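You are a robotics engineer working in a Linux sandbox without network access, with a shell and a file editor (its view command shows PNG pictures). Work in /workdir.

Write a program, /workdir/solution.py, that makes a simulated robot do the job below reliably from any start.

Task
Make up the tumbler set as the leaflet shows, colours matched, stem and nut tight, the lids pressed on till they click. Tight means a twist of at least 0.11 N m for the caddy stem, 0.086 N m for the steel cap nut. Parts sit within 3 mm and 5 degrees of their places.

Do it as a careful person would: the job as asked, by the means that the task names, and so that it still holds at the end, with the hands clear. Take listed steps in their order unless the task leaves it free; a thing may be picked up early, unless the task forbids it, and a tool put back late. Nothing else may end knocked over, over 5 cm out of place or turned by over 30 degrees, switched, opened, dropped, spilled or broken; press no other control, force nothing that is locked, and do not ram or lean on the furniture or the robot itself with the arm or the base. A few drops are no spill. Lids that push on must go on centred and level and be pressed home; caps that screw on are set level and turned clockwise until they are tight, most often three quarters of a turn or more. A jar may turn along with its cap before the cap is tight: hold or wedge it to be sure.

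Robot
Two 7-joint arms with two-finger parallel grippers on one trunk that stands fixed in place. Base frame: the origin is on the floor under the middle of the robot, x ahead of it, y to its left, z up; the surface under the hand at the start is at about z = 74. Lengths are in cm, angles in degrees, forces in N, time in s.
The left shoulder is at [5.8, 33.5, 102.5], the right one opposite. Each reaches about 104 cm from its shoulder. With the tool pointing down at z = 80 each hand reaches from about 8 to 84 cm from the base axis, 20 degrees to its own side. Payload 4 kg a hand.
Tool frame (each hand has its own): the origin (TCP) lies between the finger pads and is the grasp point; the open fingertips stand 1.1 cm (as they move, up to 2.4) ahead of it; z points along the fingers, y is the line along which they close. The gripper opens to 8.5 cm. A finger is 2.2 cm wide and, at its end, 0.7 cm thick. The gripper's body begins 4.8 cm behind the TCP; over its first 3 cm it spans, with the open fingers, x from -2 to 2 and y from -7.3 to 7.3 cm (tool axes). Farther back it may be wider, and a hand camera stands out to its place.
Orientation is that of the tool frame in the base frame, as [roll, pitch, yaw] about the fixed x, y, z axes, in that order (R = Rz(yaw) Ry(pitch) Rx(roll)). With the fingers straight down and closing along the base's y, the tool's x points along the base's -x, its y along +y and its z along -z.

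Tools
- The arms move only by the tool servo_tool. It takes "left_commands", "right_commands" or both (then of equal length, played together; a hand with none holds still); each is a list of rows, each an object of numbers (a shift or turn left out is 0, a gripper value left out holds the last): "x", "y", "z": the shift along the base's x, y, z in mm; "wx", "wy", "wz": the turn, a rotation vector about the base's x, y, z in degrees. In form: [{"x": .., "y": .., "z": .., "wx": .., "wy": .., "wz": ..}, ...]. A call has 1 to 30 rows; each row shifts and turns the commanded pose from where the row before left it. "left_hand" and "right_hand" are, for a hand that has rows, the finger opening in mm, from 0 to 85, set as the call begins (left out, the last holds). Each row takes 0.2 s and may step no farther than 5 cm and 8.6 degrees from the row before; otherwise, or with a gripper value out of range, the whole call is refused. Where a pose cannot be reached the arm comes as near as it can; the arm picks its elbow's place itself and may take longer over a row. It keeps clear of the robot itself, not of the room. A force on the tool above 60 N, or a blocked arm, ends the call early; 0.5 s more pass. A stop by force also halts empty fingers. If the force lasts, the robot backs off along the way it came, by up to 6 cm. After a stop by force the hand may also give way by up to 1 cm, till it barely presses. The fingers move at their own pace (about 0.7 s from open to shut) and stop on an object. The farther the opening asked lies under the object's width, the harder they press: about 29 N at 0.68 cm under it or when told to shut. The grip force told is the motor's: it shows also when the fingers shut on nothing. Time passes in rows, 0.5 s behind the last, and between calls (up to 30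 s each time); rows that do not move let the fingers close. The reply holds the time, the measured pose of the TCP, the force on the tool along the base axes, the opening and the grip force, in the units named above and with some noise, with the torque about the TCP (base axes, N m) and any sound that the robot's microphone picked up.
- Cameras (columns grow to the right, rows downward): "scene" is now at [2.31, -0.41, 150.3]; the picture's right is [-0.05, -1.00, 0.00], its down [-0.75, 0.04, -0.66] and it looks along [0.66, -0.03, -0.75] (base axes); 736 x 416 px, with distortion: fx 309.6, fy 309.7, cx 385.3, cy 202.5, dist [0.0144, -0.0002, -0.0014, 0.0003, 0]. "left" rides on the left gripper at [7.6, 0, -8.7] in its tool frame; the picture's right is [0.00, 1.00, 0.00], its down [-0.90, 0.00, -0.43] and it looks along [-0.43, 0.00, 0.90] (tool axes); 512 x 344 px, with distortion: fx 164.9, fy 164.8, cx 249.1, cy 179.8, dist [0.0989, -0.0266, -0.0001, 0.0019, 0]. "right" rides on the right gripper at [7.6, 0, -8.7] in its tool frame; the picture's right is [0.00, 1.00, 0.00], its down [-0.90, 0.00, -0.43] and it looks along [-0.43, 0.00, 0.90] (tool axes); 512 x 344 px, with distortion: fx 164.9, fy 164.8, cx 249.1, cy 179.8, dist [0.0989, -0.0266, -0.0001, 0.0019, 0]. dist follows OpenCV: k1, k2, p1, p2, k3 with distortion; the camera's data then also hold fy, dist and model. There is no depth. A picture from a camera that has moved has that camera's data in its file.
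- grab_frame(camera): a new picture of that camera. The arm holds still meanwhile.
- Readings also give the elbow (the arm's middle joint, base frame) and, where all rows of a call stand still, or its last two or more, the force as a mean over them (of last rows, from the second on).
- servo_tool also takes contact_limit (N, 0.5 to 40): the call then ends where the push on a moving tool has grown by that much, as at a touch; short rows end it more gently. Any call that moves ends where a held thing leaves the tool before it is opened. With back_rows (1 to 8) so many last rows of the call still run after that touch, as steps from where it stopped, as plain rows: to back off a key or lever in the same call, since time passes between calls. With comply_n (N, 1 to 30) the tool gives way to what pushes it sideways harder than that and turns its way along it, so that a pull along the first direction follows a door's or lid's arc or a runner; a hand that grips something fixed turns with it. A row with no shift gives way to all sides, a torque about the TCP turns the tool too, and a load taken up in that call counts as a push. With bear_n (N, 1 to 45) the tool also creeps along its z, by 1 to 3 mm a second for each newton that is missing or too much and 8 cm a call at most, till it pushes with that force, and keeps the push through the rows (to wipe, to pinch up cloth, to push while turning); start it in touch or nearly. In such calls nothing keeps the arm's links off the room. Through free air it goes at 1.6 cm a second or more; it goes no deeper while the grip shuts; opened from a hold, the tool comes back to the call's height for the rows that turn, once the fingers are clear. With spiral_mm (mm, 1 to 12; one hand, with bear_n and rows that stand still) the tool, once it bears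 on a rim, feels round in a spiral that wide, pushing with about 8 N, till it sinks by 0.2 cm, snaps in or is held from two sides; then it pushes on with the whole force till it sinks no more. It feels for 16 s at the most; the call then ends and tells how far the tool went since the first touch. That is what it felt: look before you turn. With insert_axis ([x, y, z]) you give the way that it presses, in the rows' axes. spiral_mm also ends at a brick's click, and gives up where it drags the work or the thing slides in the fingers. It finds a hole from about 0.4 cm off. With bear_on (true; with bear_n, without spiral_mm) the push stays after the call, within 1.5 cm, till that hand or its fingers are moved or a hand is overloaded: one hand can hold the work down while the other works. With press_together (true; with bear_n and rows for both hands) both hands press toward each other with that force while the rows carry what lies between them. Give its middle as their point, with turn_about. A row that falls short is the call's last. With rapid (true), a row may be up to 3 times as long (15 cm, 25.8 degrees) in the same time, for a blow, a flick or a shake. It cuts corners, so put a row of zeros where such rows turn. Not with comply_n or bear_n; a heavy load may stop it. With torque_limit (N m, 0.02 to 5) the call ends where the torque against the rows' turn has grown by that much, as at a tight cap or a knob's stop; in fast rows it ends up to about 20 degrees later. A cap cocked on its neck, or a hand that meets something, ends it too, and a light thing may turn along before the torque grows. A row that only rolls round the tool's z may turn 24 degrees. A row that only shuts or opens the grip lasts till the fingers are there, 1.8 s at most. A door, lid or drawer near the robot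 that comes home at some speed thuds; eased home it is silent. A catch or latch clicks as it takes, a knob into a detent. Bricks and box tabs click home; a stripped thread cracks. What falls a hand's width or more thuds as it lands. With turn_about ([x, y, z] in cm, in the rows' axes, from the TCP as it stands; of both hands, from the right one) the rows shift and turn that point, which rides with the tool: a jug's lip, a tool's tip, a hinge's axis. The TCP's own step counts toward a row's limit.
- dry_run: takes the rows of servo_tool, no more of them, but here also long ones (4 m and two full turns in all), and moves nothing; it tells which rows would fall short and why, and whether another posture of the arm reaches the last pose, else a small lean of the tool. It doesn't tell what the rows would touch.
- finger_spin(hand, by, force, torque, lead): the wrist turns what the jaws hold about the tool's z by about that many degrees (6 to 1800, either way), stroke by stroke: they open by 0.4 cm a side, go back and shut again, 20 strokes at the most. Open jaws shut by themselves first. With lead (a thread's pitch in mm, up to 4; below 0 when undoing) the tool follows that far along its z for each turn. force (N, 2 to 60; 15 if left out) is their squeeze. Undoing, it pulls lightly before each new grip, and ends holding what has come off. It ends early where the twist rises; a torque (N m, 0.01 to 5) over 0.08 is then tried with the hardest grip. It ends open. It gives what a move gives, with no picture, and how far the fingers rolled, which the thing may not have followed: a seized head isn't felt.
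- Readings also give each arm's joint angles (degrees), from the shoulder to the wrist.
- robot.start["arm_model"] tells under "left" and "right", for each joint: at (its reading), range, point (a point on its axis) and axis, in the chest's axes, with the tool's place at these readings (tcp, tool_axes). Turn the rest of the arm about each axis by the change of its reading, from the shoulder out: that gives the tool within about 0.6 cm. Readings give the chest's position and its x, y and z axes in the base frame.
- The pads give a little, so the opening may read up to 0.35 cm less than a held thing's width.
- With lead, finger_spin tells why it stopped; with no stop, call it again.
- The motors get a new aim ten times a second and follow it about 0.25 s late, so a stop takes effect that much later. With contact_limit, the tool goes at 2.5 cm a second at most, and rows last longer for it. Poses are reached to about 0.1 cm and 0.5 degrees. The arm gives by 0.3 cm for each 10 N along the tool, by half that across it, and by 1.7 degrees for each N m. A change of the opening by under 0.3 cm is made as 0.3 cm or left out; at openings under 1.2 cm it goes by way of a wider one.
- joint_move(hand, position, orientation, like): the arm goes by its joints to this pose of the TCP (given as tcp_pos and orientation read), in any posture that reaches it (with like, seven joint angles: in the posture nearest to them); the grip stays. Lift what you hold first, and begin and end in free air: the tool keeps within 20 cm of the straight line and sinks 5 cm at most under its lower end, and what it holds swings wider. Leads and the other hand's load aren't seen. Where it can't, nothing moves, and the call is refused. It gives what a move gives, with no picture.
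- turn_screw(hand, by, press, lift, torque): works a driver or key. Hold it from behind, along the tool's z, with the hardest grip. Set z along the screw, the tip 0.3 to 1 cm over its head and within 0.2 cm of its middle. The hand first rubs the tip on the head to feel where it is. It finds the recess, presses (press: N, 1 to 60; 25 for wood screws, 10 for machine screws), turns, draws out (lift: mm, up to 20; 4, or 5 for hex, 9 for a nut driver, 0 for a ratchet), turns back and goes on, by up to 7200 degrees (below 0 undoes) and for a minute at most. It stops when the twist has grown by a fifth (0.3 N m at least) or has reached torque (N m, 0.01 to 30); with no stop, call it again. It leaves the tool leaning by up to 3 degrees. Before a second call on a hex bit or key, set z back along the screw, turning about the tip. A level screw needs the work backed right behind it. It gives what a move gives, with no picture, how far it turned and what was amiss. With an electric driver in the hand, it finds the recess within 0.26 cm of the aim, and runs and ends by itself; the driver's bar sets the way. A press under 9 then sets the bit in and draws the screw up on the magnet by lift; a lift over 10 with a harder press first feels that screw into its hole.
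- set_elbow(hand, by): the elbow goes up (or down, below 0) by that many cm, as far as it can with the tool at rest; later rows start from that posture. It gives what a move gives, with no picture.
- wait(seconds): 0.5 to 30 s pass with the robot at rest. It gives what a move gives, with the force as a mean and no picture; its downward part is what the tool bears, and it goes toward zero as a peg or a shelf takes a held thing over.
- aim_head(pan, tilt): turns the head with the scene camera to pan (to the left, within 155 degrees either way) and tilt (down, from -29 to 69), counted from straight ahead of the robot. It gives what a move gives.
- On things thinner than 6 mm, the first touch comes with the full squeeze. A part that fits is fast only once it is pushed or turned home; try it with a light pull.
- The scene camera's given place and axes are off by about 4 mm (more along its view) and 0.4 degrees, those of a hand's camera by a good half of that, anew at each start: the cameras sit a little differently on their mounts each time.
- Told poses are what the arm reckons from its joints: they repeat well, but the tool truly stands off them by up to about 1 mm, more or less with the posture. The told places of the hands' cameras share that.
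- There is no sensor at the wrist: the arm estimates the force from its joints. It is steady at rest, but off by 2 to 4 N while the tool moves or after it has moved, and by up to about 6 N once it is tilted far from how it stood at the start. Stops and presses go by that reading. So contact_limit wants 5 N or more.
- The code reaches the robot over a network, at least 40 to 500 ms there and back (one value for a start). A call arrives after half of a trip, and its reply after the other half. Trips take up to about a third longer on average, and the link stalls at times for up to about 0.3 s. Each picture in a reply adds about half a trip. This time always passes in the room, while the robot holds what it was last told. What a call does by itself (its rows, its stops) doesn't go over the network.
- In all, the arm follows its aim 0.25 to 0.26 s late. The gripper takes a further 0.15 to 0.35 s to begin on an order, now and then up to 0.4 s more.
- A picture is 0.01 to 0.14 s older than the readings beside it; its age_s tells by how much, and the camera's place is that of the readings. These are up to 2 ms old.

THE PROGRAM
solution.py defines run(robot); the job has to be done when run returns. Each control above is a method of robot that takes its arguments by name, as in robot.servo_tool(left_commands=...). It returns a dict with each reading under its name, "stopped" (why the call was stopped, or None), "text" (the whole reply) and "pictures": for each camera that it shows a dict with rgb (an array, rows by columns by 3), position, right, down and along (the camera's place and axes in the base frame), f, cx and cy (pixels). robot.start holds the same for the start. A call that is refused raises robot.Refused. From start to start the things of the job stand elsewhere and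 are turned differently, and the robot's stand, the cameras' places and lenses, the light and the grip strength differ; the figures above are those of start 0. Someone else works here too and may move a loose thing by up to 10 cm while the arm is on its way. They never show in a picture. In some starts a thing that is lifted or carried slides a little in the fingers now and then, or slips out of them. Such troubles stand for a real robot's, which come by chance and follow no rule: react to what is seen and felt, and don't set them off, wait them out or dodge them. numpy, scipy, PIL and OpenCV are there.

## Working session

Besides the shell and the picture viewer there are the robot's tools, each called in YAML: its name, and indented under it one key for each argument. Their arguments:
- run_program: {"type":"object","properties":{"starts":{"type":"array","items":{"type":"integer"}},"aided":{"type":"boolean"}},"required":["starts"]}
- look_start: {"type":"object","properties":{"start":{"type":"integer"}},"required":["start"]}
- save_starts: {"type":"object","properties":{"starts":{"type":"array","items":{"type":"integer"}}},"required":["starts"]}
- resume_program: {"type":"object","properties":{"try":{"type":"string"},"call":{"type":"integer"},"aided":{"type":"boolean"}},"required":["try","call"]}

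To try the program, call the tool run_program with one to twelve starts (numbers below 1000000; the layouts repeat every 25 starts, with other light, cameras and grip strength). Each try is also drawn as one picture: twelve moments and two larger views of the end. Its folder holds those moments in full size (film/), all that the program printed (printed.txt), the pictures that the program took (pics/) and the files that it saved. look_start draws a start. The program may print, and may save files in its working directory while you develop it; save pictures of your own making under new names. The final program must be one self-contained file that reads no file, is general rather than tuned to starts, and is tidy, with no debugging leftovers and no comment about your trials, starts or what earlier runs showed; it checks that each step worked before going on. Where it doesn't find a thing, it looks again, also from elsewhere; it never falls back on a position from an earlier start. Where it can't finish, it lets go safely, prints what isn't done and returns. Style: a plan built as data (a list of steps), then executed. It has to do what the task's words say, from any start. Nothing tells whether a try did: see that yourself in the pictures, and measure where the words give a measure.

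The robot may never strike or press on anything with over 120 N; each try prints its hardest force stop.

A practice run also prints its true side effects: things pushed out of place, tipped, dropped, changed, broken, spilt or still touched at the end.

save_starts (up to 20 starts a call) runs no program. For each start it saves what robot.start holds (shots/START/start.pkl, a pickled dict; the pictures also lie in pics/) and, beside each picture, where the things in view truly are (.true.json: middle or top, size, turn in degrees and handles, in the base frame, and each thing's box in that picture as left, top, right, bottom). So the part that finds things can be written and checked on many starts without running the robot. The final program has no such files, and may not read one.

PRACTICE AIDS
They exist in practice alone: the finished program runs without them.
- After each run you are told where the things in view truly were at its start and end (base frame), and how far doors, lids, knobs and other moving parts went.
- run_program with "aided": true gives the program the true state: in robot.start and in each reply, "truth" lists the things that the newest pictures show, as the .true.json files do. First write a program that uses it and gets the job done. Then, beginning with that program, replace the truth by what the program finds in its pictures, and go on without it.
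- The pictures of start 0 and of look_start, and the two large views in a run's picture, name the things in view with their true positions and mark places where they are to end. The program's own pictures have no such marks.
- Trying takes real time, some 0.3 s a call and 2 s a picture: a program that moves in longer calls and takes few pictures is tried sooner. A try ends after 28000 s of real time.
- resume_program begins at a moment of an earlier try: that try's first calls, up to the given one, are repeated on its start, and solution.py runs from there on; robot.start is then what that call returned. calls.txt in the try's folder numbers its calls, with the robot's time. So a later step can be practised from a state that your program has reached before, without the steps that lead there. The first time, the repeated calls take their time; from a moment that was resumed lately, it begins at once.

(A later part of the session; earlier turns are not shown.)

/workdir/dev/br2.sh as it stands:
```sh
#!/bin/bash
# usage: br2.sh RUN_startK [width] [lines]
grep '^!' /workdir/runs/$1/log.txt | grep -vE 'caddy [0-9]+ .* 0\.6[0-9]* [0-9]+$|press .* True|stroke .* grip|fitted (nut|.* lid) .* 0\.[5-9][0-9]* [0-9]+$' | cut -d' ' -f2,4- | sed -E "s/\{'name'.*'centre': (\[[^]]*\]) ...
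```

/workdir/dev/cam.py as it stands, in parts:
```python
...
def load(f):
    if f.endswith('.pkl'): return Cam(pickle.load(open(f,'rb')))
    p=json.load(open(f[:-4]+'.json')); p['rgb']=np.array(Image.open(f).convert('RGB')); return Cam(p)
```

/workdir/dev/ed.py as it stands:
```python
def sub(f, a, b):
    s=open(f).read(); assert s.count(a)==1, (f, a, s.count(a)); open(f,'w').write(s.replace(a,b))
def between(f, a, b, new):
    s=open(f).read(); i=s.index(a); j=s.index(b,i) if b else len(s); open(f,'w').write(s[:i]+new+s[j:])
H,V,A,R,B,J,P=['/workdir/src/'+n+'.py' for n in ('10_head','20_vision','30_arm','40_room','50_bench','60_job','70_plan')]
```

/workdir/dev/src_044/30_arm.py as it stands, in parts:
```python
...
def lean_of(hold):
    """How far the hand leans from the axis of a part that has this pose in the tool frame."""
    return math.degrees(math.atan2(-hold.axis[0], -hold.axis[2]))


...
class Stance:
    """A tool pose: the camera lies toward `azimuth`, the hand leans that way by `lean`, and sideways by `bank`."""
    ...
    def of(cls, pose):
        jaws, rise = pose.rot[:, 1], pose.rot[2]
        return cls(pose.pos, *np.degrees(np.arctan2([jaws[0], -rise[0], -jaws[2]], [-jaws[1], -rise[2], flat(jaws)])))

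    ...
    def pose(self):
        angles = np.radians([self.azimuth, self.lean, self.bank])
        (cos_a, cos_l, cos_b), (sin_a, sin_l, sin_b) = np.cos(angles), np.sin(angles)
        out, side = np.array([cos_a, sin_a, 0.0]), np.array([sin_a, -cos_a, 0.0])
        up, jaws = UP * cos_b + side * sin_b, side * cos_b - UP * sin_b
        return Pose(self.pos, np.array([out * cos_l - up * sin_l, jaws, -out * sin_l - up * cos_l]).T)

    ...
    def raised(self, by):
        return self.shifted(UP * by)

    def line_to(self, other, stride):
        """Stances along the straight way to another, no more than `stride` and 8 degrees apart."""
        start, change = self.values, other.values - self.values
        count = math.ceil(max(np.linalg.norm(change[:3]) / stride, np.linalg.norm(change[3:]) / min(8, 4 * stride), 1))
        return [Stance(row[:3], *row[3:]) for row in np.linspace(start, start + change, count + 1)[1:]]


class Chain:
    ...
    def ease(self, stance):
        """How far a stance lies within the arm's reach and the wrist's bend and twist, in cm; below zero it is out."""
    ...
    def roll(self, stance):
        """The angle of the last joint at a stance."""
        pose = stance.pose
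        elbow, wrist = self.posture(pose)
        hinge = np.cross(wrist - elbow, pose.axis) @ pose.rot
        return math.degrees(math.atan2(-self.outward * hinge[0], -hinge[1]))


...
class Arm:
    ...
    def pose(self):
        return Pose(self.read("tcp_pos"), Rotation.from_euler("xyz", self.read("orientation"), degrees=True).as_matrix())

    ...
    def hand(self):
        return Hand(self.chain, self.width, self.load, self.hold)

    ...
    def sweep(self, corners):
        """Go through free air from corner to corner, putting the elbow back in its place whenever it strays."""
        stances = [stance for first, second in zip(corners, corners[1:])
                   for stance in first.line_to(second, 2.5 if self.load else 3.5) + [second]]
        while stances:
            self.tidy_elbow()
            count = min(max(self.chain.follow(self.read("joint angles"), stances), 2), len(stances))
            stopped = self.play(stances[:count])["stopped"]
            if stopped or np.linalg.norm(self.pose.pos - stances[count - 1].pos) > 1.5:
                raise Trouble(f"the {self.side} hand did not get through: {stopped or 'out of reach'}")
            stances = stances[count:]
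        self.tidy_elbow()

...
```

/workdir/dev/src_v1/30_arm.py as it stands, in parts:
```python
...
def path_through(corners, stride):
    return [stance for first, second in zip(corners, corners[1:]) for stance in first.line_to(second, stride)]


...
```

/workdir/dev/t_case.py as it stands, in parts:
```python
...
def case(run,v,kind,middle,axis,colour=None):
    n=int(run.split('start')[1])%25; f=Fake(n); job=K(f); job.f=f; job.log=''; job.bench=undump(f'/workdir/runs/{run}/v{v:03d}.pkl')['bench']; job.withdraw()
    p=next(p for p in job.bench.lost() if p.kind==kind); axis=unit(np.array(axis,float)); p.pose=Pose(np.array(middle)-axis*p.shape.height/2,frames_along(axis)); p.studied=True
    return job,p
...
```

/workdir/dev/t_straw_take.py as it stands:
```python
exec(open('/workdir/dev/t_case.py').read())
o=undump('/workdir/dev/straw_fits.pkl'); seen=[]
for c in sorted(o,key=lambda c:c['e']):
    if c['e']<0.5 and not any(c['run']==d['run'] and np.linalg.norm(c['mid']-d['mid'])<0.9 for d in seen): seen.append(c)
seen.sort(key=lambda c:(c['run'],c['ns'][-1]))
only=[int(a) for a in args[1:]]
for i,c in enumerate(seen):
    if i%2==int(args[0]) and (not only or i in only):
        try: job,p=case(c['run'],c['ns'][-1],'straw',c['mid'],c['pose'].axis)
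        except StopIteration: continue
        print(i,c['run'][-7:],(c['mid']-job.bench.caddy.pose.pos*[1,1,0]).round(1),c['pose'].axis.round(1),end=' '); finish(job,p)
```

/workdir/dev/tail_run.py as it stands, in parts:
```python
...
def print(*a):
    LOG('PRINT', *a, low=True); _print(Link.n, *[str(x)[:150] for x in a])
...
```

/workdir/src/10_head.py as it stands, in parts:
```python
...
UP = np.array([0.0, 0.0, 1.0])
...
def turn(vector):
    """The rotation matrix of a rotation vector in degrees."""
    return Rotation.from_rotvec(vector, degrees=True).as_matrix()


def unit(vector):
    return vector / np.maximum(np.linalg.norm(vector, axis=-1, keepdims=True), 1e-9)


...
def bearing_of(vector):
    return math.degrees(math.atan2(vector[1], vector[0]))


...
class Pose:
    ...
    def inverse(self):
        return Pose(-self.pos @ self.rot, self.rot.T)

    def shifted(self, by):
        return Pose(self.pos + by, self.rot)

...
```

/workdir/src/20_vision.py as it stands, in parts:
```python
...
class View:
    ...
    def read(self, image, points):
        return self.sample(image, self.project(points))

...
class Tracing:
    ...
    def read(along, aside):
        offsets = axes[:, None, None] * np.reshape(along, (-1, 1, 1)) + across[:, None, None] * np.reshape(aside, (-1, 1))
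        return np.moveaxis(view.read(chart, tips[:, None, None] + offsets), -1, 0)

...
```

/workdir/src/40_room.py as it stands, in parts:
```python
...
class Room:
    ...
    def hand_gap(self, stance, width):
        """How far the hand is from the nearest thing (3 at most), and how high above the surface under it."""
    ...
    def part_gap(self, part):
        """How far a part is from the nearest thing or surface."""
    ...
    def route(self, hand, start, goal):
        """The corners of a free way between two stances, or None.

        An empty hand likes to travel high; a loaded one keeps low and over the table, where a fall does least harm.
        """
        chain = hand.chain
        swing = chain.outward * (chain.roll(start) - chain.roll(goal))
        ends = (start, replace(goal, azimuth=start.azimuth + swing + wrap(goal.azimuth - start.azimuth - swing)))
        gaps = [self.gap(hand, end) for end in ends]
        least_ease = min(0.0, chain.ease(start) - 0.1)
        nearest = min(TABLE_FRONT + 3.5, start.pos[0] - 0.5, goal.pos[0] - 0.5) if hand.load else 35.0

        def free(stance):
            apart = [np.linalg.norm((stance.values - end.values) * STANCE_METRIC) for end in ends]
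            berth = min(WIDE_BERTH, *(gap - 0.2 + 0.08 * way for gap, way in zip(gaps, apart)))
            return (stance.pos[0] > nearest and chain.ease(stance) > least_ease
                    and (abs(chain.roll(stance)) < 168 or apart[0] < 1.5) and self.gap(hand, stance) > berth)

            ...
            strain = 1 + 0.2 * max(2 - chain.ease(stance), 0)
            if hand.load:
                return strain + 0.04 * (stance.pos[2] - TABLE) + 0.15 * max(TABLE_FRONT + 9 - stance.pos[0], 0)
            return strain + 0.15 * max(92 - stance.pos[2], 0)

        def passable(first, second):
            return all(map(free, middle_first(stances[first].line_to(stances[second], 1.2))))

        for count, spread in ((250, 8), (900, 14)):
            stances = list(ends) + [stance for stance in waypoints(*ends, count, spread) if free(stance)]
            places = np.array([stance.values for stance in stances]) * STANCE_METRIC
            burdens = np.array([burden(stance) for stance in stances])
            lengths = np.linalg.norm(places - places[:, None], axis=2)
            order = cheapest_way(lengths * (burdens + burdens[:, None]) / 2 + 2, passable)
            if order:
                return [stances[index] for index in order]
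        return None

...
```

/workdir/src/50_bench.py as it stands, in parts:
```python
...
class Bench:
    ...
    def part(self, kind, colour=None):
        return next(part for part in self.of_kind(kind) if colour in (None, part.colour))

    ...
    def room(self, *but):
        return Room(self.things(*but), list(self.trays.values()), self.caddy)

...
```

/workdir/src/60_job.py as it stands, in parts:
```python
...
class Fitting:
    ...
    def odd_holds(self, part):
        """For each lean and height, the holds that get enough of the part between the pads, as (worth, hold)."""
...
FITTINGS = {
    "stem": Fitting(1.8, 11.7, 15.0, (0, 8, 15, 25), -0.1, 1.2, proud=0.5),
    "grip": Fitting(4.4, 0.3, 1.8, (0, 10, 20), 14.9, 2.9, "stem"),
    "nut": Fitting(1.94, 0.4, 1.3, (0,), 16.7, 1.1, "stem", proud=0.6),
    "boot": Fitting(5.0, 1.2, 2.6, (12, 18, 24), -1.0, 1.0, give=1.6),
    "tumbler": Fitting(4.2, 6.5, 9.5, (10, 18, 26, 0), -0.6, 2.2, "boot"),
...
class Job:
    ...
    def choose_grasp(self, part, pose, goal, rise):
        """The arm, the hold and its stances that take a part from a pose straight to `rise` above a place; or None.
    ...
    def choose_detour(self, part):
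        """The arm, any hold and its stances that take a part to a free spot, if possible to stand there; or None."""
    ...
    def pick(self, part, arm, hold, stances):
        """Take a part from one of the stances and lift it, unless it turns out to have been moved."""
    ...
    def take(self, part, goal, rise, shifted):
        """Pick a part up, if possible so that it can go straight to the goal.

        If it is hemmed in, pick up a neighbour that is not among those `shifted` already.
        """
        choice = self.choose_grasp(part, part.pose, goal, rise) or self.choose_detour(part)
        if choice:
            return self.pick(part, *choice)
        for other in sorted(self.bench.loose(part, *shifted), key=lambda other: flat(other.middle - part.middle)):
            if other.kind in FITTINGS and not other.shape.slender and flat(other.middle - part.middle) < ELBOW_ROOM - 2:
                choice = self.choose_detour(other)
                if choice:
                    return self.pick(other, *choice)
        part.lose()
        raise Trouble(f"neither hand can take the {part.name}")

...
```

```bash
cd /workdir; export OMP_NUM_THREADS=1; cat > /tmp/k2.py <<'E'
exec(open('/workdir/dev/t_straw_take.py').read().split('only=')[0])
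for i in (10,21,22,26):
    c=seen[i]; job,p=case(c['run'],c['ns'][-1],'straw',c['mid'],c['pose'].axis); room=job.bench.room(p); f=FITTINGS['straw']; res=[]
    for holds in f.odd_holds(p):
        for w,hold in holds[::2]:
            level = turn(UP * bearing_of(p.pose.axis)) @ turn([0, p.pose.tilt, 0])
            for spin in range(0,360,10):
                s=Stance.of(Pose(p.pose.pos, level @ turn(UP * spin)) @ hold.inverse())
                if abs(s.lean)>85 or abs(s.bank)>31: continue
                for arm in job.arms:
                    if min(arm.chain.ease(s),arm.chain.ease(s.raised(5)))>0 and abs(arm.chain.roll(s))<162:
                        g=np.array([room.hand_gap(s.raised(h),2.2) for h in (0,2,4)]).min(axis=0); res.append((min(g[0]-0.3,g[1]-0.12),g,round(lean_of(hold)),round(-hold.pos@hold.axis,1),arm.side,round(s.lean),round(s.bank)))
    res.sort(key=lambda r:-r[0]); print(i,len(res),'part gap',round(room.part_gap(p),2),[round(room.part_gap(replace(p,pose=p.pose.shifted(UP*h))),2) for h in (1,2,4)])
    for r in res[:3]: print('   ',round(r[0],2),*r[1:])
E
python3 /tmp/k2.py
```

```text
10 314 part gap 0.0 [np.float64(0.75), np.float64(1.59), np.float64(3.49)]
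    -0.15 [0.15 0.05] -70 13.3 right 19 10
    -0.15 [0.15 0.05] 70 13.3 right -19 -10
    -0.17 [0.13 0.38] -70 13.3 right 19 0
21 494 part gap 0.0 [np.float64(0.43), np.float64(1.04), np.float64(2.87)]
    -0.24 [ 0.07 -0.12] -90 4.3 right -1 10
    -0.24 [ 0.07 -0.12] 90 4.3 right 1 -10
    -0.29 [ 0.09 -0.17] -90 1.6 right -1 10
22 513 part gap 0.0 [np.float64(0.49), np.float64(0.79), np.float64(0.94)]
    0.47 [0.77 1.29] 110 0.7 right 21 20
    0.47 [0.77 1.29] -110 0.7 right -21 -20
    0.38 [0.68 1.13] -110 0.7 right -21 -10
26 616 part gap -1.99 [np.float64(-0.99), np.float64(0.01), np.float64(2.01)]
    -1.06 [ 0.   -0.94] -90 4.3 right -1 -30
    -1.06 [ 0.   -0.94] 90 4.3 right 1 30
    -1.09 [ 0.   -0.97] -110 6.1 right -21 -30
```

```bash
cd /workdir; export OMP_NUM_THREADS=1; python3 - <<'E'
exec(open('/workdir/dev/ed.py').read())
sub(R,'''        An empty hand likes to travel high; a loaded one keeps low and over the table, where a fall does least harm.
''','''        An empty hand likes to travel high; a loaded one keeps low and over the table, where a fall does least harm. The
        berth widens away from the ends; more slowly, if a load is not to be got out of a narrow place otherwise.
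''')
sub(R,'gap - 0.2 + 0.08 * way for','gap - 0.2 + widening * way for')
sub(R,'''        for count, spread in ((250, 8), (900, 14)):
''','''        for count, spread, widening in ((250, 8, 0.08), (900, 14, 0.08), (500, 8, 0.015)):
            if widening < 0.08 and not (hand.load and gaps[0] < 1.5):
                break
''')
sub(A,'first.line_to(second, 2.5 if self.load else 3.5)','first.line_to(second, stride)')
sub(A,'''        stances = [stance for first, second in zip(corners, corners[1:])
                   for stance in first.line_to(second, stride) + [second]]''','''        stride = 3.5 if not self.load else 1.5 if self.load.studied else 2.5
        stances = [stance for pair in zip(corners, corners[1:]) for stance in pair[0].line_to(pair[1], stride) + [pair[1]]]''')
sub(J,'''        If it is hemmed in, pick up a neighbour that is not among those `shifted` already.
        """
        choice = self.choose_grasp(part, part.pose, goal, rise) or self.choose_detour(part)
        if choice:
            return self.pick(part, *choice)
''','''        If it is hemmed in, come down a little beside it, so that the jaws draw it clear; failing that, pick up a
        neighbour that is not among those `shifted` already.
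        """
        pose, choice = part.pose, self.choose_grasp(part, part.pose, goal, rise)
        for aside in (0, 0.4, -0.4) if part.studied and 60 < pose.tilt < 120 else (0,):
            part.pose = pose.shifted(aside * unit(np.cross(UP, pose.axis)))
            choice, part.pose = choice or self.choose_detour(part), pose
        if choice:
            return self.pick(part, *choice)
''')
E
(timeout 560 python3 dev/t_straw_take.py 0 10 22 26 > /tmp/k0.txt 2>&1 & timeout 560 python3 dev/t_straw_take.py 1 15 21 > /tmp/k1.txt 2>&1; wait); sort -n /tmp/k0.txt /tmp/k1.txt | sed -E 's/ +/ /g; s/straw//' | cut -c1-170
```

```text
10 _start1 [ 0.8 -38. 75.1] [-1. -0. 0.]  pick r L-1b-0/183 lam-90 h12.4 * t89 ss:r-1/200 pick l L-29b0/20 lam60 h13.7 t0 ss:l60/190 cpu 9
15 _start2 [23.8 -0. 74.5] [-0. 1. 0.]  [neither hand can take the straw] cpu 4
21 _start5 [ 5.3 -12.7 74.5] [-1. 0. 0.]  [neither hand can take the straw] cpu 10
22 _start5 [-0.6 -4.6 76.7] [-0.5 0.9 0. ]  pick r L-21b-0/119 lam-110 h0.7 * t89 ss:r-21/140 pick l L-29b0/320 lam60 h13.7 t0 ss:l60/190 cpu 22
26 _start6 [-1.3 -9.8 74.5] [-0.9 0.3 0. ]  [neither hand can take the straw] cpu 12
```

```bash
cd /workdir; for s in 3 4; do echo == $s; bash dev/br2.sh 044_start$s 150 2000 | grep -E "nut|DROP" | head -22 | cut -c1-125; done
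```

```text
== 3
309 DROP nut [53.37 -24.79 84.23] 2/16
310 PRINT set the cap nut on: the nut slipped out (on purpose)
326 study nut [54.4 -27.2 75.25] [52.21 -25.29 75.69] [0.46 0.1 -0.88] 0.61 66 3
346 study nut [56.4 -19.6 75.25] [56.56 -17.49 75.53] [-0.8 -0.59 -0. ] 0.55 53 3
359 study nut [45.6 -34. 75.25] [44.53 -32.96 74.93] [0.49 0.87 -0. ] 0.36 149 3
371 study nut [45.2 -30. 75.25] [44.31 -29.81 74.93] [0.44 0.9 -0. ] 0.38 148 3
371 PRINT set the cap nut on: the nut is not to be found
387 study nut [54.4 -27.2 75.25] [52.19 -25.13 75.73] [0.4 0.01 -0.92] 0.43 81 3
399 study nut [56.4 -19.6 75.25] [56.54 -17.41 75.53] [-0.8 -0.6 -0. ] 0.53 51 3
420 study nut [45.6 -34.4 75.25] [44.58 -33.35 74.93] [0.48 0.87 0. ] 0.34 149 3
432 study nut [45.2 -30.4 75.25] [44.41 -30.27 74.93] [0.45 0.89 0. ] 0.36 150 3
432 PRINT set the cap nut on: the nut is not to be found
448 study nut [54.4 -27.2 75.25] [52.11 -25.22 75.66] [0.48 0.03 -0.88] 0.52 63 3
460 study nut [56.4 -19.6 75.25] [56.6 -17.47 75.53] [-0.82 -0.57 0. ] 0.54 59 3
481 study nut [45.6 -33.2 75.25] [44.4 -32.14 74.93] [0.47 0.88 0. ] 0.32 148 3
493 study nut [45.2 -29.2 75.25] [45.55 -29.84 74.93] [1. -0.02 -0. ] 0.38 150 3
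493 PRINT set the cap nut on: the nut is not to be found
493 PRINT GAVE UP set the cap nut on
== 4
255 DROP nut [61.88 -16.52 89.06] 7/17
256 PRINT set the cap nut on: the nut slipped out (on purpose)
271 study nut [68.8 -16.8 75.25] [69.2 -16.71 75.54] [0. 0. 1.] 0.55 119 3
282 grip nut right [69.2 -16.71 77.4 129.73 0. -0. ] 2.32 28.7
282 PRINT set the cap nut on: the jaws missed the nut
301 study nut [68.8 -16.8 75.25] [69.16 -16.81 75.54] [0. -0. 1.] 0.55 119 3
310 grip nut right [69.23 -16.86 77.41 125.32 0.01 -0.01] 2.29 28.5
310 PRINT set the cap nut on: the jaws missed the nut
329 study nut [68.8 -16.8 75.25] [68.92 -16.88 75.53] [-0.97 -0.24 0. ] 0.54 148 3
341 study nut [75.6 -15.6 75.25] [75.57 -15.52 75.53] [-0.06 -1. 0. ] 0.55 165 3
341 PRINT set the cap nut on: neither hand can take the nut
341 PRINT GAVE UP set the cap nut on
```

```bash
cd /workdir; ls; wc -l src/*.py; ls dev
```

```text
__pycache__
dev
pics
runs
shots
solution.py
src
start0
   356 src/10_head.py
   681 src/20_vision.py
   300 src/30_arm.py
   152 src/40_room.py
   150 src/50_bench.py
   922 src/60_job.py
    54 src/70_plan.py
  2615 total
base0.py
br2.sh
brief.sh
build.sh
cam.py
e1.py
e10.py
e11.py
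e12.py
e13.py
e14.py
e15.py
e16.py
e17.py
e18.py
e19.py
e2.py
e20.py
e21.py
e22.py
e23.py
e3.py
e4.py
e5.py
e6.py
e7.py
e8.py
e9.py
e_drop.py
e_drop2.py
e_flip.py
e_nut.py
e_slip.py
e_slip2.py
ed.py
ex.py
fake.py
kin.py
lg.sh
lib.py
m.png
m2.png
m_right2.npy
meas.py
mont.py
plan_all.sh
show.py
sol_034.py
src_034
src_035
src_036
src_038
src_039
src_040
src_043
src_044
src_v1
st.sh
straw_fits.pkl
straw_new.py
t_any.py
t_cal.py
t_cal2.py
t_case.py
t_chart.py
t_ends.py
t_ends2.py
t_ends3.py
t_fallen.py
t_load.py
t_load2.py
t_load3.py
t_load4.py
t_nut.py
t_plan.py
t_route.py
t_scene.py
t_seat.py
t_shape.py
t_sight.py
t_stem.py
t_straw.py
t_straw_data.py
t_straw_take.py
t_study.py
t_study2.py
tail_exp.py
tail_run.py
truths.py
truths.txt
```

```bash
cd /workdir; cat src/70_plan.py; cat dev/tail_run.py; cat dev/build.sh
```

```text
# ----------------------------------------------------------------------------------------------
# The plan
# ----------------------------------------------------------------------------------------------

@dataclass(frozen=True)
class Step:
    aim: str
    action: object
    arguments: tuple = ()


WELL_NAMES = ("far left", "far right", "near right", "near left")
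TRIES = 6


def make_plan():
    plan = [Step("find the kit and draw the caddy near", Job.get_bearings),
            Step("set the stem on its stud", Job.fit, ("stem",)),
            Step("screw the stem tight", Job.screw_down, ("stem",)),
            Step("slide the grip on", Job.fit, ("grip",)),
            Step("set the cap nut on", Job.fit, ("nut",)),
            Step("screw the cap nut tight", Job.screw_down, ("nut",))]
    for kind in ("boot", "tumbler", "lid", "straw"):
        for well, name in enumerate(WELL_NAMES):
            plan.append(Step(f"put the {name} {kind} in", Job.fit, (kind, well)))
            if kind == "lid":
                plan.append(Step(f"press the {name} lid till it clicks", Job.press_lid, (well,)))
    return plan + [Step("take the hands away", Job.withdraw)]


def carry_out(job, step):
    """Try a step until it works; returns whether it did."""
    for attempt in range(TRIES):
        try:
            if attempt:
                job.recover()
            step.action(job, *step.arguments)
            return True
        except Trouble as trouble:
            print(f"{step.aim}: {trouble}")
    return False


def run(robot):
    job, plan = Job(robot), make_plan()
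    for index, step in enumerate(plan):
        if not carry_out(job, step):
            job.bench.caddy.missed = False
            carry_out(job, plan[-1])
            print("Not done:", "; ".join(left.aim for left in plan[index:]))
            return
    print("The tumbler set is made up.")

# ---------------- dev helpers -----------------
import pickle, time, io, os
np.set_printoptions(precision=2, suppress=True, linewidth=200)
_LOG = open('log.txt', 'a'); _print = print; ROBOT = [object()]; Link.n = 0; CLOCK = [0]
def LOG(*a, low=False):
    _print('!' if low else ' ', Link.n, round(CLOCK[0]), *a, file=_LOG, flush=True)
def print(*a):
    LOG('PRINT', *a, low=True); _print(Link.n, *[str(x)[:150] for x in a])
_call = Link.call
def _logged(self, control, **k):
    r = _call(self, control, **k); Link.n += 1; CLOCK[0] = r.get('clock', CLOCK[0])
    if control != 'grab_frame':
        h = k.get('hand') or ('left' if 'left_commands' in k else 'right')
        extra = [l for l in r['text'].split('\n') if not l.startswith(('clock', 'left_', 'right_', 'chest', 'head', 'truth')) and 'joints allow' not in l]
        opts = {a: b for a, b in k.items() if not a.endswith('commands') and a not in ('hand', 'like', 'position', 'orientation')}
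        txt = '|'.join(extra).replace('; the commanded pose now lies on the row\'s line, as far along as the tool got', '').replace('the force on the tool changed by as much as was asked', 'touch')[:170]
        LOG('    .', control[:5], h[0], opts or '', r[h + '_tcp_pos'], 'F', r[h + '_force'], 'w', r[h + '_width'], r[h + '_grasp_force'], txt, low=bool(txt) and not txt.endswith(('touch', 'snap')))
    return r
Link.call = _logged
KINDS = ('Job', 'Bench', 'Arm', 'Link', 'Chain', 'Pose', 'Part', 'Caddy', 'Stance', 'View', 'Band')
class _P(pickle.Pickler):
    def persistent_id(self, o):
        if o is ROBOT[0]: return 'robot'
        if isinstance(o, type) and globals().get(o.__name__) is o and o.__name__ in KINDS: return o.__name__
class _U(pickle.Unpickler):
    def persistent_load(self, n): return ROBOT[0] if n == 'robot' else globals()[n]
def dump(o, name):
    with open(name, 'wb') as f: _P(f).dump(o)
def undump(name):
    with open(name, 'rb') as f: return _U(f).load()
def checkpoint(job, tag):
    job.link.readings.pop('pictures', None); job.n = Link.n; dump(job, f'ck_{tag}.pkl'); LOG('CHECKPOINT', tag)
def restore(robot, path):
    ROBOT[0] = robot; job = undump('/workdir/runs/' + path); Link.n = job.n; JOB[0] = job; return job
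JOB = [None]; _look = Arm.look
def _saved_look(arm):
    v = _look(arm)
    dump(dict(pic=arm.link.readings['pictures'][arm.side], mount=arm.mount, balance=arm.balance, hand=v.hand, bench=JOB[0].bench, load=arm.load, hold=arm.hold, truth=arm.link.readings.get('truth')), f'v{Link.n:03d}.pkl')
    return v
Arm.look = _saved_look
_carry_out = carry_out
def carry_out(job, step):
    JOB[0] = job; ROBOT[0] = job.link.robot; k = make_plan().index(step)
    checkpoint(job, f'{k:02d}'); LOG('STEP', k, step.aim, 'cpu', round(time.process_time()))
    return _carry_out(job, step)
def go_on(robot, path, last=99):
    job = restore(robot, path)
    for step in make_plan()[int(path[-6:-4]):last + 1]:
        if not carry_out(job, step): print('gave up'); break
    return job

_study = Job.study
def _logged_study(job, part, place):
    r = _study(job, part, place)
    for t in job.link.readings.get('truth') or []:
        if part.kind in t['name'] and (part.colour in t['name'] or part.colour not in COLOURS): LOG('   truth', t['centre'], t.get('tilt'), low=True)
    return r
Job.study = _logged_study
#!/bin/bash
# usage: build.sh [tail files...]   (no tails: final build, LOG lines stripped)
cd /workdir
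if [ $# -eq 0 ]; then cat src/[0-9]*.py | grep -v '^ *LOG(' > solution.py; else cat src/[0-9]*.py "$@" > solution.py; fi
python -m py_compile solution.py
```

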